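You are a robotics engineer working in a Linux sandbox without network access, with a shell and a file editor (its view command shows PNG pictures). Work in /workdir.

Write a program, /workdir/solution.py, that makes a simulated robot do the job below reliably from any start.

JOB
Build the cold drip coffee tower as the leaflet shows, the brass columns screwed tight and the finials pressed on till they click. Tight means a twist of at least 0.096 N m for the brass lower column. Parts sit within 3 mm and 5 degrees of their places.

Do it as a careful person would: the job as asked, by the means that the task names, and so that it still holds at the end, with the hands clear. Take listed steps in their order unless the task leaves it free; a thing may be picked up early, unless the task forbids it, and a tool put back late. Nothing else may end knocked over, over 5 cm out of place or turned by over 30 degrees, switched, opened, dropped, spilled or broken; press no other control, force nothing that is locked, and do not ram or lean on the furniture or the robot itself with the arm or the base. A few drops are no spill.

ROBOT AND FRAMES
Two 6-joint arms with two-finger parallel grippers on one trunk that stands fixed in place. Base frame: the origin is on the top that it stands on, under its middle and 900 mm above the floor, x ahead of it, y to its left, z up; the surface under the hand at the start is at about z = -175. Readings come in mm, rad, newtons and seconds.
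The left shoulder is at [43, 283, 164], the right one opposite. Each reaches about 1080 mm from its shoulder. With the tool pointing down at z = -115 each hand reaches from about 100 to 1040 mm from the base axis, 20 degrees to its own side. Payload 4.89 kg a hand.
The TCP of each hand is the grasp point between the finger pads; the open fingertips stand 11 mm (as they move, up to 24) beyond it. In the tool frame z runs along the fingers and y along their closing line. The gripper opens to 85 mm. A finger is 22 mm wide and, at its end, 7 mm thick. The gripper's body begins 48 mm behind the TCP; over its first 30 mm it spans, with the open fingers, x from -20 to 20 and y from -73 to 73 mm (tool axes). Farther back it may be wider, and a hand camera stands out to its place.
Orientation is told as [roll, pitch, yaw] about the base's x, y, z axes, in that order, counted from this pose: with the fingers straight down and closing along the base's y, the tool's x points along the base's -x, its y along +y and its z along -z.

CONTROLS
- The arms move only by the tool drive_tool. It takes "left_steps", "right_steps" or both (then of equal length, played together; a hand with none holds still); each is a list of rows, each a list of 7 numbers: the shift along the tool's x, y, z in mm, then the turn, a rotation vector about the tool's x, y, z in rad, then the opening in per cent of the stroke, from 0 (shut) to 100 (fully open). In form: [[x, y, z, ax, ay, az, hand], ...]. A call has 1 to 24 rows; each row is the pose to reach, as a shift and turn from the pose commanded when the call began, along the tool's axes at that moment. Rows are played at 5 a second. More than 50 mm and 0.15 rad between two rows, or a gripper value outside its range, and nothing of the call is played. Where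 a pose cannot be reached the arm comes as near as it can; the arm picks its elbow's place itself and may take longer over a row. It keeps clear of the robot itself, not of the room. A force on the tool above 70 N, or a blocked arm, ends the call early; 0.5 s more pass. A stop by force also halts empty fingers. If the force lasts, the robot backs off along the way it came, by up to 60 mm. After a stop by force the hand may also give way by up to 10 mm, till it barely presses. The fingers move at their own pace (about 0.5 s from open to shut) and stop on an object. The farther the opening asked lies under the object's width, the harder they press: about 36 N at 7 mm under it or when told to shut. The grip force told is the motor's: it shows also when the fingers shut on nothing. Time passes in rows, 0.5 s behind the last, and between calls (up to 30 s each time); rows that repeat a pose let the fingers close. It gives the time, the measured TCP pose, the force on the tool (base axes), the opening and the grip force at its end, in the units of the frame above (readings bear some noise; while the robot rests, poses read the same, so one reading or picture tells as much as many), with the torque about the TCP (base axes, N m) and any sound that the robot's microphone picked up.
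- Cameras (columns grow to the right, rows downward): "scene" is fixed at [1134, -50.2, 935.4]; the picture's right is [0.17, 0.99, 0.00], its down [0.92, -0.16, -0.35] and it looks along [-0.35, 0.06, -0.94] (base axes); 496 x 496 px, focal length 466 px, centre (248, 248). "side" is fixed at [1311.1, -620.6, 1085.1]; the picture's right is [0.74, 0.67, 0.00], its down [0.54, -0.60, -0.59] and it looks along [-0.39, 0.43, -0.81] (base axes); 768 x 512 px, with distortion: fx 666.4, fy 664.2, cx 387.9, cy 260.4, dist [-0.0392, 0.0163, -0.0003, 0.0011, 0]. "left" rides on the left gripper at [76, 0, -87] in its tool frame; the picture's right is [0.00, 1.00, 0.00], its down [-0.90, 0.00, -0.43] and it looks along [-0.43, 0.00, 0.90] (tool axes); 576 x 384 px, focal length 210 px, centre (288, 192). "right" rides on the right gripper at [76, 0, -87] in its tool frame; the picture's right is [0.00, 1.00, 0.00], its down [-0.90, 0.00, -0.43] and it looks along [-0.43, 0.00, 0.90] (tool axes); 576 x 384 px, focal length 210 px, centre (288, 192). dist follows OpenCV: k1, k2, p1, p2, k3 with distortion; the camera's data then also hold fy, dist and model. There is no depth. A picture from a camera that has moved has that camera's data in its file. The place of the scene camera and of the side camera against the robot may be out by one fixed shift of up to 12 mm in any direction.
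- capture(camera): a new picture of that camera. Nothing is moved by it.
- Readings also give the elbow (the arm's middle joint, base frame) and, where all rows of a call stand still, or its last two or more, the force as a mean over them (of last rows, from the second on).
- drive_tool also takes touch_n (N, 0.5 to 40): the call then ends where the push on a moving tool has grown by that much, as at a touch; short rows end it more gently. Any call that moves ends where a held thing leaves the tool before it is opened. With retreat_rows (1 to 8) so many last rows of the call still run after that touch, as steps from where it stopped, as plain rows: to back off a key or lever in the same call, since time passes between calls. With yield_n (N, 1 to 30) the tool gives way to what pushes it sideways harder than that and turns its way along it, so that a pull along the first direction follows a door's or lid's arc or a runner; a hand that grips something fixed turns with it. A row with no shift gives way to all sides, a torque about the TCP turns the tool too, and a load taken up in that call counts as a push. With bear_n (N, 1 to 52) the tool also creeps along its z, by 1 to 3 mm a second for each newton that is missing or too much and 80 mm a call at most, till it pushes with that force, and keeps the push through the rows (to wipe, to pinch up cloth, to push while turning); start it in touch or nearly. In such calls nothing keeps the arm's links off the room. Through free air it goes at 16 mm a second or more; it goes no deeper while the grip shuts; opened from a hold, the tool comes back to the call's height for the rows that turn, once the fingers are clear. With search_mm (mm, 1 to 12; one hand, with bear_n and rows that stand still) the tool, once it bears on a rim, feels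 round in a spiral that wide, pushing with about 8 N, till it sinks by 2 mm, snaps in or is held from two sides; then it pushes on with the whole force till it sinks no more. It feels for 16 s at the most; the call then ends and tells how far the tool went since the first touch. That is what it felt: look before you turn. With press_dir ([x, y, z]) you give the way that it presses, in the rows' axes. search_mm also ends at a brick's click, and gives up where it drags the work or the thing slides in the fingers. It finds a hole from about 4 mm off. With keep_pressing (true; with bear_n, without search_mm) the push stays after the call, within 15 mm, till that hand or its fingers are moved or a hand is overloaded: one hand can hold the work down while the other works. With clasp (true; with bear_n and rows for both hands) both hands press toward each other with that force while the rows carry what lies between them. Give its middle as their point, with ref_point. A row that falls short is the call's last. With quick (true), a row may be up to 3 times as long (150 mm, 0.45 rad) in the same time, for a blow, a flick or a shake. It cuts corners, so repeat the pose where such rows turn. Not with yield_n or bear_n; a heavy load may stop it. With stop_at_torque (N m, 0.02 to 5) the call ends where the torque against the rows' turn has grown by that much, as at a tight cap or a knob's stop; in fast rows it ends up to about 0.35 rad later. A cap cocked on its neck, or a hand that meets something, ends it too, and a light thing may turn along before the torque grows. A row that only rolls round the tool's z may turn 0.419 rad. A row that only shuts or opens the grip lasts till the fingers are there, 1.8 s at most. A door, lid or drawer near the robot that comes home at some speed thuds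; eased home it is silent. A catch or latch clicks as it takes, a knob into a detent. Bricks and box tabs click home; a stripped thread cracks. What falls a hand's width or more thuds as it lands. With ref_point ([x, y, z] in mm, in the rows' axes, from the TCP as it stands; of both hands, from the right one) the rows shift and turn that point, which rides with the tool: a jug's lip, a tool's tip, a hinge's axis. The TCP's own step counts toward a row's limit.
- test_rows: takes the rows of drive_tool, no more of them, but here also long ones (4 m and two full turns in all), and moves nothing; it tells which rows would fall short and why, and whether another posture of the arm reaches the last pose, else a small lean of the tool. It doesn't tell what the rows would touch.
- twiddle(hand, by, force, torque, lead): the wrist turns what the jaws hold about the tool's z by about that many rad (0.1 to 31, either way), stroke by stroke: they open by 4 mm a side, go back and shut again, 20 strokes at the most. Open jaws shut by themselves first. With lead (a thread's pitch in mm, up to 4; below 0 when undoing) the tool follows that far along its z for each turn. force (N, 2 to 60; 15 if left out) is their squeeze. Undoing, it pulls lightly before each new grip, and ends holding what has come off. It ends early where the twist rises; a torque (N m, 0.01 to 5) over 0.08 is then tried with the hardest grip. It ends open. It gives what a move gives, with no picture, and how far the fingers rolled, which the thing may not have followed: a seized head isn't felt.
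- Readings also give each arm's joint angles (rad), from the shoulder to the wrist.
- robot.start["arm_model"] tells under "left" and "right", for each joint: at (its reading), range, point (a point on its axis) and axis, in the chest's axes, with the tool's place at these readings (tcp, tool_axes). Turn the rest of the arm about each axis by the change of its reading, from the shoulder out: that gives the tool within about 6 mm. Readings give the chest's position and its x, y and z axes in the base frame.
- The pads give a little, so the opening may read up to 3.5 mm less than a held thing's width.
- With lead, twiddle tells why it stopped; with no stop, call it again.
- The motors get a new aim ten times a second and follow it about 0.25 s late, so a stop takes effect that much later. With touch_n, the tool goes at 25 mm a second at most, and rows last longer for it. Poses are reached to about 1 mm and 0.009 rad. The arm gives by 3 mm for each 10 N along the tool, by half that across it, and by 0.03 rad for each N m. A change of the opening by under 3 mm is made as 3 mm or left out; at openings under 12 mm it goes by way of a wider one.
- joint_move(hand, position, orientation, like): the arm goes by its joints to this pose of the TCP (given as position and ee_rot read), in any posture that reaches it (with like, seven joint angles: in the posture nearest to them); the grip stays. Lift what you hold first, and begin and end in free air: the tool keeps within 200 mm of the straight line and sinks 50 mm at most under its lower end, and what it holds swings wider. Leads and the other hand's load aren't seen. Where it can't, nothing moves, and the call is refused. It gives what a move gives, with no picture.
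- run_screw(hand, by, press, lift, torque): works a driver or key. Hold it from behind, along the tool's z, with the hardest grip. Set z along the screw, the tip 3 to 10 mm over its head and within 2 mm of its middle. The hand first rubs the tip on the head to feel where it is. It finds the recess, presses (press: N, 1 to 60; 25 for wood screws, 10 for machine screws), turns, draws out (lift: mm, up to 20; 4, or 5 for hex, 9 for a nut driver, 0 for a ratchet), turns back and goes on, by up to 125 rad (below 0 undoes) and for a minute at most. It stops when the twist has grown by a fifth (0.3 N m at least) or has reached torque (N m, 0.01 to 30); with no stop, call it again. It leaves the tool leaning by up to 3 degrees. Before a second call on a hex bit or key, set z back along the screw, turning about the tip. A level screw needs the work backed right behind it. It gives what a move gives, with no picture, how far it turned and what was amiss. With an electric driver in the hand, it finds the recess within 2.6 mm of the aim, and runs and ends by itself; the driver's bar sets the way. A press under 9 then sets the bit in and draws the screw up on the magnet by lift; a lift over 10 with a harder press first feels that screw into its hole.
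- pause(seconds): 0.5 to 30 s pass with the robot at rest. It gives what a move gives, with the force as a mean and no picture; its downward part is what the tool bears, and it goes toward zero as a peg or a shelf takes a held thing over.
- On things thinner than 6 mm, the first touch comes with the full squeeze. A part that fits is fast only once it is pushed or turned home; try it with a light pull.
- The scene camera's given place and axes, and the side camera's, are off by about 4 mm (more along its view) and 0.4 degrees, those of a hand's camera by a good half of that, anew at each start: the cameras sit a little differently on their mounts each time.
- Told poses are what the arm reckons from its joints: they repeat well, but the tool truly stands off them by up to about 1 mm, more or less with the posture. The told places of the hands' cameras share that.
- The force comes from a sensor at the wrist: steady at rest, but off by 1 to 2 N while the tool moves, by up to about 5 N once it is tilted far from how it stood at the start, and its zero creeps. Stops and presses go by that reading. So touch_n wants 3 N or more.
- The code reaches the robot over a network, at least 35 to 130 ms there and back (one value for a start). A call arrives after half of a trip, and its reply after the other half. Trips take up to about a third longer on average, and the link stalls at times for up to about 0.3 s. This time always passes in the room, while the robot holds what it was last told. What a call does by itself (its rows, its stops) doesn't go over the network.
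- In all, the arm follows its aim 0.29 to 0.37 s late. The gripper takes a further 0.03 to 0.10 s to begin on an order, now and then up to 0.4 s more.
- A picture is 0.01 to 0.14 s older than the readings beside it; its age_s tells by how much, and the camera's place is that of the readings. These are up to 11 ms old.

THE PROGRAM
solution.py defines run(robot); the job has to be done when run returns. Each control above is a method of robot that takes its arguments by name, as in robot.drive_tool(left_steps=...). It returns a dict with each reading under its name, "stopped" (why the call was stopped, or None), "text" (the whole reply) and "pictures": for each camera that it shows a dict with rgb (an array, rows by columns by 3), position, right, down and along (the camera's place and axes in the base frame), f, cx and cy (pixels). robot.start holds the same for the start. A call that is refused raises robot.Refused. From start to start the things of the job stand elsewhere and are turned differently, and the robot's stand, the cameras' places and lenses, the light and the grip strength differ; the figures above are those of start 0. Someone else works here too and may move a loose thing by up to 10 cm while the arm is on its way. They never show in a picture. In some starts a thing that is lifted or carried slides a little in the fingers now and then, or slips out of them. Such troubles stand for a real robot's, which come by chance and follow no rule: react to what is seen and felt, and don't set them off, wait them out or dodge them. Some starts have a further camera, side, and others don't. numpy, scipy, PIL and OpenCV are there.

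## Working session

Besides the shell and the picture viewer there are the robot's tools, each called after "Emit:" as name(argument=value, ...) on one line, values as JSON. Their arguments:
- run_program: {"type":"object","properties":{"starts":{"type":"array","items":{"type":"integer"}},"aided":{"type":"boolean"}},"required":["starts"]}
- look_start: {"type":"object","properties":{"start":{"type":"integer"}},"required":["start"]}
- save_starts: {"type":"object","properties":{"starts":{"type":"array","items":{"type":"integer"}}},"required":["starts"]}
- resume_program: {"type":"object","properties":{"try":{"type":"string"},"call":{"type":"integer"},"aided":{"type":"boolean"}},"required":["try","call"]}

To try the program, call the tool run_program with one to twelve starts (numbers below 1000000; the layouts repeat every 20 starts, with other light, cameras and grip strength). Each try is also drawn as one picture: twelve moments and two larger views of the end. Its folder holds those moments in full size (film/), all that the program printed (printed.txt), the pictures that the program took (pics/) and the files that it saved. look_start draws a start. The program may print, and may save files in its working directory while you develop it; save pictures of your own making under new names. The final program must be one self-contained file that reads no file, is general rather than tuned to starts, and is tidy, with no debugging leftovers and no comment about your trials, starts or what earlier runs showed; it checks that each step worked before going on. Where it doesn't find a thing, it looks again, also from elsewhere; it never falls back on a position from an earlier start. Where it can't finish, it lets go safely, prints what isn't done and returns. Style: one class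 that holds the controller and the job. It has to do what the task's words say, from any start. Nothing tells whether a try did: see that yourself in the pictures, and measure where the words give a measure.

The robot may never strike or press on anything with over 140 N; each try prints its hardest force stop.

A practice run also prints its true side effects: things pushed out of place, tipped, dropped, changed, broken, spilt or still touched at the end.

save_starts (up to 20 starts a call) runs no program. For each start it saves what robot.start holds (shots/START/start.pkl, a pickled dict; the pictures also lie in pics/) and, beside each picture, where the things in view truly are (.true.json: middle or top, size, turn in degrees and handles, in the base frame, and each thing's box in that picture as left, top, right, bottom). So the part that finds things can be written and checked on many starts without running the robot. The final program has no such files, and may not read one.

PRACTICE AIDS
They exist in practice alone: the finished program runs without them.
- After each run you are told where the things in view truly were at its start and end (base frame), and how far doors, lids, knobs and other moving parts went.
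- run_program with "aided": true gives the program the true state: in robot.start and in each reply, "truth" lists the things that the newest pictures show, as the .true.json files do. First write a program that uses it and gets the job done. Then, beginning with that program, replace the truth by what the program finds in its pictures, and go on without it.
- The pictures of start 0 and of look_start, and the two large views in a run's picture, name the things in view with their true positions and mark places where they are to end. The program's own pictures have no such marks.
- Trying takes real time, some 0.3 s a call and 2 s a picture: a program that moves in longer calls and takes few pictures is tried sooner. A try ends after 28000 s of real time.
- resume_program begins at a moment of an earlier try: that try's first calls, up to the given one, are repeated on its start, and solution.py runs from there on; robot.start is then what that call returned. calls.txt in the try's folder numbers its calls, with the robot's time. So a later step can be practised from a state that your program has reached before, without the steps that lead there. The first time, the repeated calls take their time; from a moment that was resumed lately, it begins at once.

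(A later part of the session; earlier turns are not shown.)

```bash
cd /workdir; sed -n 1,400p dev/p3_robot.py
```

```text
# ---------------------------------------------------------------- the job

TWIST = 0.15
THREAD_PITCH = 1.1
TRUSTED = 0.55
SEATED = 3.0
UPRIGHT = 0.5
MOST_LEAN = 1.05
NUDGES = ((0, 0), (0, 0), (1.5, 0), (-1.5, 0), (0, 1.5), (0, -1.5))

# Where the left hand's camera looks for the base and for its tray (the right one's at -y), where
# either looks for a lost part, and the slants (ahead, aside, pitch) at which it examines one.
MIDDLE_PLACES = np.array([(710, 60), (830, 150), (560, 200), (720, -120)])
TRAY_PLACES = np.array([(710, 310), (770, 420), (640, 440)])
TABLE_PLACES = np.vstack([grid([540, 780], np.linspace(-550, 550, 6)), grid([330], [-500, -250])])
SLANTS = ((0, 0, 0), (-0.2, 0.7, 0), (-0.65, 0, 0), (-0.2, -0.7, 0), (0.4, 0, 0.4))


def handling(hand, width, depth, entry, release=10.0, offset=0.0):
    """width, depth: what the fingers span and how far under the part's top their tips go;
    entry: how high over its seat the part can first touch; release: how far the fingers open;
    offset: the grip's distance from the part's axis."""
    return Record(hand=hand, width=width, depth=depth, entry=entry, release=release, offset=offset)


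HANDLING = {
    "brass column": handling("right", 17.6, 55, 12),
    "carafe": handling("left", 42, 10, 7),
    "funnel": handling("right", 47, 9, 9, release=8),
    "shelf": handling("left", 26, 9, 21, release=8, offset=28.0),
    "cup": handling("left", 54, 22, 14),
    "filter": handling("right", 12, 12, 42, release=4),
    "spreader": handling("right", 14, 12, 7),
    "black column": handling("right", 17.6, 50, 14),
    "finial": handling("right", 18.6, 15, 10),
    "chamber": handling("left", 59, 22, 14),
    "valve": handling("left", 11.6, 14, 53, release=5),
    "lid": handling("right", 18, 12, 7),
}

# Each step: the part, the earlier steps that carry it (0 is the base), its height over their
# undersides, and which of the base's three studs it takes, if any.
STEPS = [Record(number=number, kind=kind, carriers=carriers, height=height, stud=stud)
         for number, (kind, carriers, height, stud) in enumerate(
    [("brass column", [0], 20, k) for k in range(3)]
    + [("carafe", [0], 20, None), ("funnel", [4], 57, None), ("shelf", [1, 2, 3], 95, None),
       ("cup", [6], -5.5, None), ("filter", [7], 17.5, None), ("spreader", [7], 53, None)]
    + [("black column", [k], 103, None) for k in (1, 2, 3)]
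    + [("shelf", [10, 11, 12], 80, None)]
    + [("finial", [k], 88, None) for k in (10, 11, 12)]
    + [("chamber", [13], -5.5, None), ("valve", [17], 17.5, None), ("lid", [17], 64, None)], start=1)]
FASTENED = ("brass column", "finial")


def grasps_from_above(item):
    """Poses of the hand that grip a standing thing as it is to be put in, or else leaning."""
    how, axis = HANDLING[item.kind], item.R[:, 2]
    lean = turn(tilt(item.R) * unit(np.cross(UP, axis)))
    if how.offset:
        gaps = heading(lean.T @ item.R) + THIRD * (np.arange(3) + 0.5)
        ways = [(how.offset * radial(gap), wrap(gap + side * np.pi / 2)) for gap, side in grid(gaps, [1, -1])]
    else:
        ways = [(np.zeros(3), yaw) for yaw in span(2.4, 0.1)]
    for shallow, narrow, pitch in grid([0, 1], [0, 1], span(0.6, 0.3)):
        tips = item.shape.height - how.depth * (1 - 0.35 * shallow) + 6 * abs(pitch)
        for aside, yaw in ways:
            R = lean @ tool_down(yaw, pitch)
            yield option(item.p + lean @ (aside + tips * UP) - finger_reach(how.width) * R[:, 2], R,
                         how.width, how.width + (how.release if narrow else 15),
                         2 * abs(yaw) + 5 * shallow + 4 * narrow + 20 * np.sqrt(abs(pitch)))


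def will_stand(form, angle):
    return angle < form.tipping - 0.1


def grasps_across(item):
    """Poses of the hand that grip a fallen thing with the pads' low corners under its waist,
    at best leaning toward its top so that the wrist can stand it up. On the camera's side,
    the hand has less room to lean then."""
    form, axis = item.shape, item.R[:, 2]
    width = 2 * form.radius
    for azimuth in [bearing(axis)] if np.hypot(*axis[:2]) > 0.1 else span(3.0, 0.3):
        for side, lean, under, along in grid([1, -1], np.linspace(-0.6, 0.9, 11), [4.5, 7, 9.5, 14],
                                             [0, 0.15, -0.15]):
            yaw, left = wrap(azimuth + np.pi * (side < 0)), tilt(item.R) - lean
            R = tool_down(yaw, side * lean)
            corner = [-side * np.clip(25 * lean, -11, 11), 0, finger_reach(width)]
            p = item.p + (form.waist + along * form.height) * axis - under * UP - R @ corner
            cost = (15 * (not will_stand(form, left - MOST_LEAN)) + abs(yaw) + 2 * abs(lean)
                    + 12 * max(left - (0.65 if side > 0 else 0.85), 0)
                    + 50 / under + 12 * abs(along - 0.1))
            yield option(p, R, width, width + 14, cost)


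def set_downs(held, width, spot):
    """Poses of the hand that stand the held thing on the spot or, where the wrist cannot turn
    it so far, lay it there with room for a leaning grip."""
    form, (x, _, z) = held.shape, TOOL_DOWN @ held.R[:, 2]
    pitches = {np.clip(wrap(side * angle - np.arctan2(x, z)), -most, most)
               for angle, side, most in grid(form.tilts, [1, -1], [0.35, 0.55, 0.7, 0.85, MOST_LEAN])}
    for yaw, pitch in grid(span(2.4, 0.3), sorted(pitches)):
        R = tool_down(yaw, pitch)
        part = resting(held.kind, R @ held.R, spot)
        p, angle = part.p - R @ held.p, tilt(part.R)
        drop = max(spot[2] + 1.5 - p[2] - (gripper_balls(width)[:, :3] @ R[2]).min(), 0)
        cost, then = 30 * angle / form.tipping, []
        if not will_stand(form, angle):
            cost = 50 + 10 * angle + 40 * np.abs(np.subtract(form.tilts, angle)).min()
            again = tool_down(yaw, np.copysign(0.8, part.R[:, 2] @ radial(yaw)))
            then = [(at_height(spot, spot[2] + 35), again, width)]
        yield option(p + drop * UP, R, width, min(width + 12, STROKE), cost + drop + abs(yaw), then)


def askew(held):
    """By how many mm the far end of a held thing stands off where the fingers' line would have it."""
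    return tilt(TOOL_DOWN @ held.R) * max(held.shape.height, held.shape.radius)


def sits(item, seat):
    """Whether a thing is in its place, where it may still wait to be screwed or pressed down."""
    period, highest = item.shape.period, 7 if item.kind in FASTENED else SEATED
    turned = abs(wrap(heading(item.R) - heading(seat.R), period)) if period else 0.0
    return (level_distance(item.p, seat.p) < 2.5 and -SEATED < item.p[2] - seat.p[2] < highest
            and max(tilt(item.R), turned) < 0.08)


class TowerBuilder:
    """Drives the two arms and builds the tower."""

    def __init__(self, robot):
        self.robot = robot
        self.state = robot.start
        self.sounds = ""
        self.aim = {hand: self.pose(hand) for hand in SIDE}
        self.opening = {hand: STROKE for hand in SIDE}
        self.mount = {hand: np.zeros(6) for hand in SIDE}
        self.table_z = TABLE_Z
        self.fixtures = BENCH_POSTS
        self.loose = []
        self.tower = {}         # the fitted parts, by the numbers of their steps
        self.held = None        # the part in the fingers, in the tool's frame
        self.mislaid = None     # where to look first for the part of this step, once it is lost
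        self.felt = []          # posts where the fingers were stopped in this step

    def fitted(self):
        return list(self.tower.values())

    def things(self):
        return self.loose + self.fitted()

    def to_do(self):
        return [step for step in STEPS if step.number not in self.tower]

    # ------------------------------------------------------------ moving

    def act(self, control, **arguments):
        self.state = control(**arguments)
        self.sounds += str(self.state.get("heard", ""))
        return self.state["stopped"]

    def pose(self, hand):
        R = Rotation.from_euler("xyz", self.state[hand + "_ee_rot"]).as_matrix() @ TOOL_DOWN
        return np.array(self.state[hand + "_position"], float), R

    def width(self, hand):
        return self.state[hand + "_gripper_width"]

    def push(self, hand):
        return self.state[hand + "_wrist_force"][2]

    def snapped(self):
        return "snap" in self.sounds or "click" in self.sounds

    def drive(self, hand, stops, opening=None, pace=45.0, hold=0, **options):
        """Moves through poses (p, R) in straight lines. Returns why it stopped early, or None."""
        if opening is not None:
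            self.opening[hand] = float(np.clip(opening, 0, STROKE))
        path = [drawn_in(hand, p, R) for p, R in in_steps(self.aim[hand], stops, pace)]
        path = in_steps(self.aim[hand], path + path[-1:] * hold, 49)
        while path:
            part, path = path[:24], path[24:]
            p0, R0 = self.aim[hand]
            rows = [[*((p - p0) @ R0).tolist(), *Rotation.from_matrix(R0.T @ R).as_rotvec().tolist(),
                     100 * self.opening[hand] / STROKE] for p, R in part]
            stop = self.act(self.robot.drive_tool, **{hand + "_steps": rows}, **options)
            astray = np.linalg.norm(self.pose(hand)[0] - part[-1][0]) > 25
            if not stop and (astray or "out of reach" in self.state["text"]):
                stop = "out of reach"
            self.aim[hand] = self.pose(hand) if stop else part[-1]
            if stop:
                return stop
        return None

    def rise(self, hand, height, **options):
        p, R = self.aim[hand]
        return self.drive(hand, [(at_height(p, height), R)], **options)

    def feel_down(self, hand, p, R, slow_from, touch=5):
        """Goes down to a pose, the last part of the way slowly, or until something is touched."""
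        return (self.drive(hand, [(p + slow_from * UP, R)], pace=5, touch_n=touch)
                or self.drive(hand, [(p, R)], pace=2, touch_n=4))

    def grip(self, hand, opening):
        self.drive(hand, [self.aim[hand]], opening)

    def safe_height(self, hand, p, R):
        """How high the TCP must be at this place for the hand and its load to pass over all."""
        balls = hand_balls(hand, p, R, 0.0)
        if self.held:
            balls = np.vstack([balls, np.insert(p + skin_of(self.held) @ R.T, 3, 0, axis=1)])
        skyline = max([self.table_z + 125] + [top_of(item) for item in self.things()])
        tall = self.fixtures[self.fixtures[:, 3] > skyline]
        over = cdist(balls[:, :2], tall[:, :2]) < balls[:, 3:] + tall[:, 2] + 25
        under = np.where(over, tall[:, 3], skyline).max(axis=1, initial=skyline)
        return p[2] + 20 + (under - balls[:, 2] + balls[:, 3]).max()

    def travel(self, hand, p, R, **options):
        """Goes to a pose over all that stands about, turning the wrist through its middle."""
        start, start_R = self.aim[hand]
        ways = [start_R, R]
        if angle_between(start_R, R) > 1.2 or abs(yaw_of(start_R) - yaw_of(R)) > 2:
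            ways.insert(1, tool_down((yaw_of(start_R) + yaw_of(R)) / 2))
        direct = in_steps(self.aim[hand], list(zip(np.linspace(start, p, len(ways)), ways)), 45)
        level = max(min(start[2], p[2]), *(self.safe_height(hand, *pose) for pose in direct))
        first, last = (at_height(q, max(q[2], level)) for q in (start, p))
        stops = list(zip(np.linspace(first, last, len(ways)), ways))
        return self.drive(hand, stops[int(first[2] < start[2] + 1):] + [(p, R)], **options)

    def press(self, hand, force, floor):
        """Pushes straight down in short steps, making up for the arm's give, until it bears
        the force, is down to the floor or has heard a click. Then it lets the push go."""
        (anchor, upright), rest = self.pose(hand), self.push(hand)
        for _ in range(20):
            (here, R), (p, aimed) = self.pose(hand), self.aim[hand]
            print("     press", (here - anchor).round(1), (p - anchor).round(1), self.state[hand + "_wrist_force"], self.sounds)  # DBG
            if self.push(hand) - rest > force or here[2] < floor or self.snapped():
                break
            if self.drive(hand, [(p + at_height(anchor - here, -2.5), upright @ R.T @ aimed)], hold=1):
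                break
        unloaded = self.pose(hand)[0][2] + 0.3
        self.drive(hand, [(at_height(anchor, unloaded), upright)], pace=5, hold=1)

    def obstacles(self):
        """Posts (x, y, radius, top) for all that is known to stand about, the table included."""
        return np.vstack([(0, 0, 3000, self.table_z), self.fixtures, posts_of(self.things()), *self.felt])

    def park(self, hand):
        p = np.array([660.0, SIDE[hand] * 430.0, 120.0])
        if np.linalg.norm(self.aim[hand][0] - p) > 5:
            self.travel(hand, p, TOOL_DOWN)

    # ------------------------------------------------------------ seeing

    def look(self, hand):
        """A picture by the hand's camera, with the gripper covered and the tool's pose."""
        view = make_view(self.robot.capture(camera=hand)["pictures"][hand], self.mount[hand])
        view.R = view.told_axes.T @ LENS_AXES
        view.p = view.told_eye - view.R @ LENS
        self.aim[hand] = view.p, view.R
        for low, high in finger_boxes(self.width(hand)):
            cover(view, grid(*zip(low, high)) @ view.R.T + view.p)
        return view

    def look_from(self, hand, eye, R=TOOL_DOWN):
        self.park(OTHER[hand])
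        self.travel(hand, eye - R @ LENS, R, opening=STROKE, hold=1)
        return self.look(hand)

    def look_at(self, hand, place, height, ahead, aside=0.0, pitch=0.0):
        """A view of a place from this height over it, or from higher up if the hand needs room."""
        R, posts = tool_down(0, pitch), self.obstacles()
        for raised in np.arange(height, 600, 20):
            p = drawn_in(hand, place + raised * np.array([ahead, aside, 1]) - R @ LENS, R)[0]
            if clearance(hand_balls(hand, p - 15 * UP, R, STROKE), posts, 25) >= 25:
                break
        return self.look_from(hand, p + R @ LENS, R)

    def overlook(self, hand, place):
        return self.look_at(hand, at_height(place, self.table_z), 340, -0.15)

    def note_leaflet(self):
        for hand in SIDE:
            self.park(hand)
        replies = self.robot.start, self.robot.capture(camera="scene")
        leaflet = find_leaflet([make_view(reply["pictures"]["scene"]) for reply in replies])
        print("leaflet", leaflet.p, round(heading(leaflet.R), 2))  # DBG
        self.fixtures = np.vstack([self.fixtures, posts_at(leaflet, LEAFLET_POSTS)])

    def find_base(self, hand):
        for place in MIDDLE_PLACES * [1, SIDE[hand]]:
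            view = self.overlook(hand, place)
            found = standing(view, "base", self.table_z, 3)
            if found and found[0].trust > TRUSTED:
                return found[0], view
        raise RuntimeError("the base is not to be seen")

    def calibrate(self, hand):
        """Finds the base, and from several views of it how the hand's camera sits."""
        for _ in range(4):
            base, view = self.find_base(hand)
            views, around = [view], 1.1 * SIDE[hand]
            for yaw, pitch, back, height in ((-around, 0, 25, 185), (0, 0.3, 65, 200),
                                             (0, -0.5, 120, 190), (around, 0, 25, 185)):
                eye = base.p - back * radial(yaw) + height * UP
                views.append(self.look_from(hand, eye, tool_down(yaw, pitch)))
            mount, base, share = fit_mount(views, base)
            print(hand, "calibrated", mount.round(4), base.p.round(1), round(share, 2))  # DBG
            if share > 0.72:
                if not self.tower:
                    self.table_z = base.p[2]
                base.p[2] = self.table_z
                self.mount[hand], self.tower[0] = mount, base
                return
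        raise RuntimeError("the base could not be measured")

    def missing(self, kind):
        """How many things of a kind are still to be fitted and in no known place."""
        return sum(step.kind == kind for step in self.to_do()) - sum(item.kind == kind for item in self.loose)

    def spot(self, view, item, reach):
        """A loose thing as the view shows it near its last place."""
        others = without(self.things(), item)
        return rated([view], near(view, item, reach, others), others)

    def take_stock(self, view, kinds):
        """Forgets the loose things that the view shows to be gone, notes the missing ones of these
        kinds that stand in it, and takes all known things out of the view."""
        for item in list(self.loose):
            if (level_distance(item.p, view.p) < 200
                    and in_sight(view, item, without(self.things(), item)) > 0.8
                    and self.spot(view, item, 3).trust < 0.35):
                print("  gone", item.kind, item.p.round(1))  # DBG
                self.loose = without(self.loose, item)
        for item in self.things():
            rub_out(view, item)
        found = [item for kind in kinds if self.missing(kind) > 0
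                 for item in standing(view, kind, self.table_z, self.missing(kind) + 3)]
        for item in sorted(found, key=lambda item: -item.trust - item.shape.height / 1000):
            if item.trust > TRUSTED and self.missing(item.kind) > 0:
                item = rated([view], item)
                if item.trust > TRUSTED:
                    print("  stock", item.kind, item.p.round(1), round(item.trust, 2))  # DBG
                    self.loose.append(item)
                    rub_out(view, item)

    def survey(self, hand):
        """Notes where the hand's tray and the things on it stand."""
        kinds, tray = [kind for kind, how in HANDLING.items() if how.hand == hand], None
        for place in TRAY_PLACES * [1, SIDE[hand]]:
            view = self.overlook(hand, place)
            tray = tray or find_tray(view, TRAY_COLOURS[hand], self.table_z)
            print("tray", hand, tray and (tray.p.round(1), round(heading(tray.R), 3)))  # DBG
            self.take_stock(view, kinds)
            if tray and not any(map(self.missing, kinds)):
                break
        if tray:
            posts = np.vstack([TRAY_POSTS, BASKET_POSTS]) if hand == "right" else TRAY_POSTS
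            self.fixtures = np.vstack([self.fixtures, posts_at(tray, posts)])

    def hunches(self, view, seat):
        """Where in the view the part of this seat may lie, on the table or the tower, best first."""
        form = seat.shape
        decks = [item.p[2] + item.shape.pieces[0].top for item in self.fitted() if item.shape.period]
        floors = ([(self.table_z + z, view.eye + [50, 0, 0], 200) for z in {TRAY_FLOOR, form.rest}]
                  + [(z, self.tower[0].p, 48) for z in decks + [seat.p[2] + HANDLING[seat.kind].entry]])
        found = [item for z, middle, reach in floors for angle in form.tilts + [0.45, 0.9] * bool(form.period)
                 for item in detect(view, attitudes(seat.kind, angle, z), middle, reach, 5)]
        found = [item for item in found
                 if item.trust > 0.35 and height_near(self.fixtures, middle_of(item), 0) < self.table_z + 60]
        return sorted(found, key=lambda item: -support(view, item, ()) * item.trust)

    def examine(self, hunch, seat):
        """Looks at a suspected part from all sides. Returns it as it lies, with the trust in it."""
        middle, height = middle_of(hunch), 130 + min(hunch.shape.height, 65)
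        hand = reaching(HANDLING[seat.kind].hand, middle, 60)
        others = [item for item in self.things() if level_distance(item.p, middle) < 200]
        views = [self.look_at(hand, middle, height, *slant) for slant in SLANTS]
        views.sort(key=lambda view: -round(in_sight(view, hunch, others), 1))
        views = views[:2] + [view for view in views[2:] if in_sight(view, hunch, others) > 0.4]
        item = rated(views, hunch, others, ANY_WAY)
        if item.trust < 0.65 or not sits(item, seat):
            for view, other in product(views, others):
                cover_edges(view, other, without(others, other))
            item = recognise(views, hunch, others, self.table_z)
        item.examined = True
        print("  examined", item.kind, middle_of(item).round(1), "tilt", round(np.degrees(tilt(item.R)), 1), "az", round(np.degrees(bearing(item.R[:, 2]))), "bottom", round(bottom_of(item), 1), "trust", round(item.trust, 2), len(views), "views")  # DBG
        return item

    def search(self, seat, start):
        """Finds a part that is not where it was known, looking ever farther from the start."""
        dismissed = [middle_of(item) for item in self.things() if item.kind == seat.kind]

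        def new(item, gap):
            return all(np.linalg.norm(middle_of(item) - middle) > gap for middle in dismissed)

        if level_distance(start, seat.p) < 100:
            item = self.examine(seat, seat)
```

```bash
cd /workdir; sed -n 400,800p dev/p3_robot.py
```

```text
            item = self.examine(seat, seat)
            if item.trust > TRUSTED and new(item, 8):
                return item
        for place in [start] + sorted(TABLE_PLACES, key=lambda place: level_distance(place, start)):
            view = self.overlook(reaching(HANDLING[seat.kind].hand, at_height(place, 0), 40), place)
            self.take_stock(view, [kind for kind in HANDLING if kind != seat.kind])
            hunches = self.hunches(view, seat)
            print("  hunches", [(middle_of(i).round().tolist(), round(np.degrees(tilt(i.R))), round(float(i.trust), 2), round(support(view, i, ()))) for i in hunches[:5]])  # DBG
            for hunch in islice((hunch for hunch in hunches if new(hunch, 15)), 3):
                item = self.examine(hunch, seat)
                if item.trust > 0.5 and new(item, 8):
                    return item
                dismissed.append(middle_of(hunch))
        raise RuntimeError(f"the {seat.kind} is not to be found")

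    def find(self, seat):
        """The loose part for a seat: the known one nearest to the base, unless one is mislaid."""
        known = [item for item in self.loose if item.kind == seat.kind]
        if self.mislaid is not None:
            return self.search(seat, self.mislaid)
        if not known:
            return self.search(seat, TRAY_PLACES[0] * [1, SIDE[HANDLING[seat.kind].hand]])
        item = min(known, key=lambda item: level_distance(item.p, self.tower[0].p))
        self.loose = without(self.loose, item)
        return item

    def follow_tower(self, view):
        """Moves the whole known tower to where the view shows it. Returns whether it does."""
        def shifted(tower, whole, seen):
            return [moved(item, seen.p - whole.p, seen.R, whole.p) for item in tower]

        tower, whole = self.fitted(), merged(self.fitted(), view.eye)
        seen, share = follow(view, whole, 5)
        print("  tower", (seen.p - whole.p).round(1), round(heading(seen.R), 3), round(share, 2))  # DBG
        if share < 0.45:
            rough = best_shift([view], whole, level_shifts(110, 2.5), stack(*span(0.6, 0.06)))[0]
            tower = shifted(tower, whole, rough)
            whole = merged(tower, view.eye)
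            seen, share = follow(view, whole, 8)
            print("  tower moved", seen.p.round(1), round(heading(rough.R), 3), round(share, 2))  # DBG
            if share < 0.6:
                return False
        self.tower = dict(zip(self.tower, shifted(tower, whole, seen)))
        return True

    def see_tower(self, hand):
        """A view in which the held part and the tower have been measured anew."""
        for _ in range(3):
            view = self.look(hand)
            if self.held:
                self.measure_held(view, sliding=True)
            if self.follow_tower(view):
                return view
            self.rise(hand, view.p[2] + 60, hold=1)
        raise RuntimeError("the tower is not to be seen")

    def follow_part(self, view, k, reach):
        """Measures anew where a part of the tower stands. Returns whether it is within reach."""
        item, share = follow(view, self.tower[k], 2, without(self.fitted(), self.tower[k]))
        print("  part", item.kind, item.p.round(1), (item.p - self.tower[k].p)[:2].round(1), round(heading(item.R), 3), round(share, 2))  # DBG
        there = share > 0.45 and level_distance(item.p, self.tower[k].p) < reach
        if there:
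            self.tower[k] = item
        return there

    def measure_held(self, view, sliding):
        """Measures how the held part lies in the tool's frame: just after the grip its height
        is known, later on it may have slid along the pads or turned between them."""
        (x, y, z), none = view.R.T, np.zeros(3)
        before = moved(self.held, view.p, view.R, none)
        if sliding:
            slides = np.arange(-4, min(HANDLING[before.kind].depth, 36) + 3)
            shifts, turns = grid(span(5, 1.0), [0], slides), np.outer(span(0.3, 0.05), y)
            freedoms = [(*0.5 * x, *none), (*4 * z, *none), (*none, *0.03 * y)]
        else:
            shifts, turns = grid(span(3, 1.0), [0], [0]), STILL
            freedoms = [(*2 * x, *none), (*none, *0.005 * y)]
        freedoms.append((*0.3 * y, *none))
        if before.shape.period:
            freedoms += [(*none, *0.03 * z), (*none, *0.005 * x)]
        item, share = settle([view], before, freedoms)
        far, far_share = settle([view], best_shift([view], before, shifts @ view.R.T, turns)[0], freedoms)
        if far_share > share + 0.1:
            item, share = far, far_share
        cover_thing(view, item)
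        held = moved(item, -view.p @ view.R, view.R.T, none)
        print("  held", held.p.round(1), "was", self.held.p.round(1), "tilt", np.degrees(Rotation.from_matrix(held.R @ self.held.R.T).as_rotvec()).round(1), round(share, 2), "far" * (item is far))  # DBG
        if share > 0.5 and (not sliding or apart(view, before, item) > 1.0):
            self.held = held

    # ------------------------------------------------------------ taking a part

    def holds(self, hand):
        return abs(self.width(hand) - self.held.width) < 4

    def take(self, hand, item):
        """Grips a loose part. Returns whether the fingers hold it."""
        posts, fallen = self.obstacles(), tilt(item.R) > UPRIGHT and not item.shape.period
        grasp = roomiest(hand, grasps_across(item) if fallen else grasps_from_above(item), posts)
        p, R = grasp.p, grasp.R
        hover = max(height_near(posts, p, 75), top_of(item) + 12) + 15 + finger_reach(grasp.opening)
        stop = self.travel(hand, at_height(p, hover), R, opening=grasp.opening, hold=1)
        seen = self.spot(self.look(hand), item, 8)
        print("take", item.kind, seen.p.round(1), round(float(seen.trust), 2), "yaw", round(yaw_of(R), 2), "lean", round(np.degrees(tilt(R @ TOOL_DOWN))), "room", round(grasp.room, 1), "cost", round(grasp.cost, 1), stop)  # DBG
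        if seen.trust > TRUSTED:
            turned = seen.R @ item.R.T
            item, p, R = seen, seen.p + turned @ (p - item.p), turned @ R
        elif not item.examined:
            return False
        stop = stop or self.drive(hand, [(at_height(p, hover), R)], pace=30)
        stop = stop or self.drive(hand, [(p, R)], pace=5, touch_n=5)
        here = self.pose(hand)[0]
        if np.linalg.norm(here - p) < 3:
            if stop:
                self.drive(hand, [(at_height(p, here[2] + 1), R)])
            self.grip(hand, 0)
            print("  width", self.width(hand), stop)  # DBG
            if abs(self.width(hand) - grasp.width) < 4:
                view, offset = self.look(hand), HANDLING[item.kind].offset
                self.held = moved(item, -view.p @ view.R, view.R.T, np.zeros(3))
                self.held.p[1] = np.copysign(offset, self.held.p[1])
                self.held.hand, self.held.width = hand, grasp.width
                self.measure_held(view, sliding=False)
                return True
            self.grip(hand, grasp.opening)
        print("  missed", (here - p).round(1), stop)  # DBG
        for side in (-1, 1):
            x, y, z = here + R @ [0, side * (grasp.opening / 2 + 4), finger_reach(grasp.opening)]
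            self.felt.append((x, y, 4.0, z + 3))
        self.rise(hand, max(hover, here[2]), pace=15)
        return False

    def free_spot(self, hand, posts):
        """A place on the table nearby that has room for a part and for either hand over it."""
        def merit(spot):
            balls = [hand_balls(either, spot + 40 * UP, TOOL_DOWN, STROKE) for either in SIDE]
            room = clearance(np.vstack([*balls, (*spot + 70 * UP, 70)]), posts[1:], 20)
            return room - level_distance(spot, self.aim[hand][0]) / 30

        return max(grid(np.arange(440, 570, 30), np.arange(-300, 0, 30), [self.table_z]), key=merit)

    def put_aside(self, hand):
        """Stands what the fingers hold on a free spot, as upright as may be, and lets go of it."""
        self.grip(hand, 0)
        opening = self.width(hand) + 12
        if self.width(hand) > 4:
            posts = self.obstacles()
            poses = set_downs(self.held, self.width(hand), self.free_spot(hand, posts))
            pose = roomiest(hand, poses, posts)
            print("aside", pose.p.round(1), "yaw", round(yaw_of(pose.R), 2), "lean", round(np.degrees(tilt(pose.R @ TOOL_DOWN))), "part tilt", round(np.degrees(tilt(pose.R @ self.held.R)), 1), "room", round(pose.room, 1), "cost", round(pose.cost, 1))  # DBG
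            if not self.travel(hand, pose.p + 70 * UP, pose.R, pace=30, hold=1):
                self.feel_down(hand, pose.p - 6 * UP, pose.R, 16)
                print("  down", (self.pose(hand)[0] - pose.p).round(1), self.width(hand))  # DBG
                self.rise(hand, self.pose(hand)[0][2] + 0.3, hold=1)
            elif self.width(hand) > 4:
                raise RuntimeError(f"the {self.held.kind} cannot be put down")
            self.grip(hand, opening)
        self.held, self.mislaid = None, self.aim[hand][0]
        self.rise(hand, self.aim[hand][0][2] + 70, pace=10)

    # ------------------------------------------------------------ putting it in place

    def seat(self, step):
        """The part of a step as it is to stand. On the tower's axis it uses its play to keep to it."""
        kind, under = step.kind, [self.tower[k] for k in step.carriers]
        p = np.mean([item.p for item in under], axis=0) + step.height * UP
        if len(under) == 3:
            bearings = np.array([bearing(item.p - p) for item in under])
            return thing(kind, p, spin(np.angle(np.exp(3j * bearings).sum()) / 3))
        if step.stud is not None:
            return thing(kind, p + under[0].R @ column_places()[step.stud])
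        off = at_height(self.tower[0].p - p, 0)
        distance = np.linalg.norm(off)
        return thing(kind, p + unit(off) * min(distance, 0.8) * (distance < 10))

    def placing_pose(self, seat, yaw):
        """The pose of the hand, near this yaw, that brings the held part to its seat."""
        how, R = HANDLING[seat.kind], tool_down(yaw)
        if seat.shape.period:
            R = spin(wrap(heading(seat.R) - heading(R @ self.held.R), seat.shape.period)) @ R
        return option(seat.p - R @ self.held.p, R, how.width, how.width + how.release, 2 * abs(yaw_of(R)))

    def carry(self, hand, step):
        """Brings the held part to hover over its seat. Returns why it stopped early, or None."""
        seat = self.seat(step)
        posts = posts_of([item for k, item in self.tower.items() if k not in step.carriers])
        pose = roomiest(hand, [self.placing_pose(seat, yaw) for yaw in span(1.05, 0.087)], posts, 12.0)
        hang = pose.p[2] - seat.p[2]
        hover = max(max(map(top_of, self.fitted())) + 15, seat.p[2] + HANDLING[seat.kind].entry + 40)
        print("carry", seat.kind, "yaw", round(yaw_of(pose.R), 2), "room", round(pose.room, 1))  # DBG
        return self.travel(hand, at_height(pose.p, hover + hang), pose.R, pace=35, hold=1)

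    def lower(self, hand, seat, nudge):
        """Lowers the hovering part onto its seat. Returns how high over it the part stays."""
        entry, (here, R) = HANDLING[seat.kind].entry, self.aim[hand]
        pose = self.placing_pose(seat, yaw_of(R))
        p, R = pose.p + pose.R[:, :2] @ nudge, pose.R
        end = -8 if seat.kind in FASTENED else 0.7
        stop = (self.drive(hand, [(at_height(p, here[2]), R)], pace=30)
                or self.feel_down(hand, p + end * UP, R, min(entry + 6, 27) - end))
        gap = self.pose(hand)[0][2] - p[2]
        print("  touch", stop and stop[:40], (self.pose(hand)[0] - p).round(1), self.state[hand + "_wrist_force"])  # DBG
        if self.holds(hand) and seat.kind not in FASTENED and 2 < gap < entry + 2:
            self.press(hand, 10, p[2] + 0.5)
            gap = self.pose(hand)[0][2] - p[2]
        if stop and gap < 7:
            self.drive(hand, [(p + (gap + 0.2) * UP, R)])
        return gap

    def twiddle(self, hand, way, torque):
        stop = self.act(self.robot.twiddle, hand=hand, by=25 * way, force=20, torque=torque,
                        lead=THREAD_PITCH * way)
        self.aim[hand], self.opening[hand] = self.pose(hand), self.width(hand)
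        print("  twiddle", self.state["fingers rolled"], stop, self.pose(hand)[0].round(1), self.width(hand))  # DBG
        return stop

    def screw(self, hand, gap):
        """Screws the held column down and tight. Returns whether it is; if not, it is undone."""
        floor, rolled = self.pose(hand)[0][2] - gap, 0.0
        for _ in range(3):
            stop = self.twiddle(hand, 1, TWIST)
            rolled += self.state["fingers rolled"]
            if stop:
                break
        if stop and "torque asked" in stop and (rolled > 14 or self.pose(hand)[0][2] < floor + 1.5):
            return True
        self.unscrew(hand)
        return False

    def unscrew(self, hand):
        for _ in range(4):
            self.twiddle(hand, -1, 3 * TWIST)
            if self.holds(hand):
                return self.grip(hand, 0)
        self.held = None
        raise RuntimeError("a brass column is stuck on its stud")

    def insert(self, hand, step):
        """Sets the held part in its place, a brass column screwed tight. Returns whether it sits."""
        for nudge in NUDGES:
            stop = self.carry(hand, step)
            if not self.holds(hand):
                return False
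            if stop:
                continue
            aimed, view = self.seat(step), self.see_tower(hand)
            if askew(self.held) > 2.5:
                return False
            for k in step.carriers:
                self.follow_part(view, k, 1.5)
            seat = self.seat(step)
            if level_distance(seat.p, aimed.p) > 15:
                continue
            gap = self.lower(hand, seat, nudge)
            if not self.holds(hand):
                return False
            if seat.kind == "brass column":
                if -SEATED < gap < 7 and self.screw(hand, gap):
                    return True
            elif -SEATED < gap < (5.5 if seat.kind == "finial" else SEATED):
                return True
            self.rise(hand, view.p[2], pace=15)
        return False

    def let_go(self, hand, seat):
        how = HANDLING[seat.kind]
        self.grip(hand, how.width + how.release)
        self.held, self.mislaid = None, seat.p
        self.rise(hand, max(map(top_of, self.fitted() + [seat])) + 8 + finger_reach(how.width), pace=10)

    def snap_on(self, hand, finial):
        """Presses on a finial with the shut fingertips until it clicks."""
        p = finial.p + (finial.shape.height + finger_reach(0)) * UP
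        R = tool_down(yaw_of(self.aim[hand][1]))
        self.travel(hand, p + 10 * UP, R, hold=1)
        self.grip(hand, 0)
        self.drive(hand, [(p - 3 * UP, R)], pace=2.5, touch_n=4)
        print("  top", (self.pose(hand)[0] - p).round(1))  # DBG
        self.press(hand, 55, p[2] - 4)
        self.rise(hand, p[2] + 10, pace=10)

    def confirm(self, hand, step, seat):
        """Takes a part that has been let go of into the tower if it is seen to be in its place."""
        self.rise(hand, self.aim[hand][0][2] + 25, opening=STROKE, hold=1)
        self.tower[step.number] = seat
        view = self.see_tower(hand)
        there = self.follow_part(view, step.number, 2.5)
        if not (self.snapped() if seat.kind == "finial" else there):
            del self.tower[step.number]
        if seat.kind == "black column" and "thud" in self.sounds:
            self.forget_fallen(view)

    def forget_fallen(self, view):
        """Takes the free-standing parts out of the tower that the view shows to be knocked off."""
        for k, item in list(self.tower.items()):
            others = without(self.fitted(), item)
            if (item.kind in ("spreader", "black column") and in_sight(view, item, others) > 0.3
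                    and rated([view], item, others).trust < 0.45):
                print("!! fallen", k, item.kind)  # DBG
                del self.tower[k]

    def attempt(self, step):
        """One try at a step of the leaflet. A part that lies badly, or beyond the hand that is to
        fit it, is only put aside."""
        seat = self.seat(step)
        item = self.find(seat)
        self.mislaid, seated = item.p, sits(item, seat)
        fitter = reaching(HANDLING[seat.kind].hand, at_height(seat.p, top_of(seat) + 15), 10)
        hand = fitter if seated else reaching(fitter, middle_of(item), 40)
        self.park(OTHER[hand])
        if seated and item.kind != "brass column":
            if item.kind == "finial" and not self.snapped():
                self.snap_on(hand, item)
                if not self.snapped():
                    print("A finial is in its place, but was not heard to click.")
            self.tower[step.number] = moved(seat, at_height(item.p - seat.p, 0))
            return
        if not self.take(hand, item):
            return
        if seated:
            done = self.screw(hand, item.p[2] - seat.p[2])
        else:
            self.rise(hand, self.aim[hand][0][2] + 20, pace=10)
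            done = hand == fitter and askew(self.held) < 2.5 and self.holds(hand) and self.insert(hand, step)
        if not done:
            self.put_aside(hand)
            return
        seat = self.seat(step)
        self.let_go(hand, seat)
        if seat.kind == "finial":
            self.snap_on(hand, seat)
        self.confirm(hand, step, seat)

    def fit(self, step):
        """Does one step of the leaflet, beginning anew where the part is missed or lost."""
        self.sounds, self.mislaid, self.felt = "", None, []
        for _ in range(12):
            self.attempt(step)
            if step.number in self.tower:
                return
        raise RuntimeError(f"the {step.kind} could not be brought to its place")

    def give_up(self, trouble):
        """Says what is not done and puts down what a hand still holds."""
        print(f"Stopped: {trouble}. Not fitted:", ", ".join(step.kind for step in self.to_do()))
        if self.held:
            hand = self.held.hand
            try:
                self.put_aside(hand)
            except (RuntimeError, self.robot.Refused):
                self.drive(hand, [(at_height(self.aim[hand][0], self.table_z), self.aim[hand][1])],
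                           pace=5, touch_n=4)
                self.grip(hand, self.width(hand) + 12)

    def build(self):
        try:
            self.note_leaflet()
            for hand in ("right", "left"):
                self.calibrate(hand)
                self.survey(hand)
            for _ in range(len(STEPS) + 6):
                if self.to_do():
                    self.fit(self.to_do()[0])
            if self.to_do():
                raise RuntimeError("parts keep falling off the tower")
            print("The tower is built.")
        except (RuntimeError, ValueError, self.robot.Refused) as trouble:
            self.give_up(trouble)
        for hand in SIDE:
            self.park(hand)


def run(robot):
    TowerBuilder(robot).build()
```

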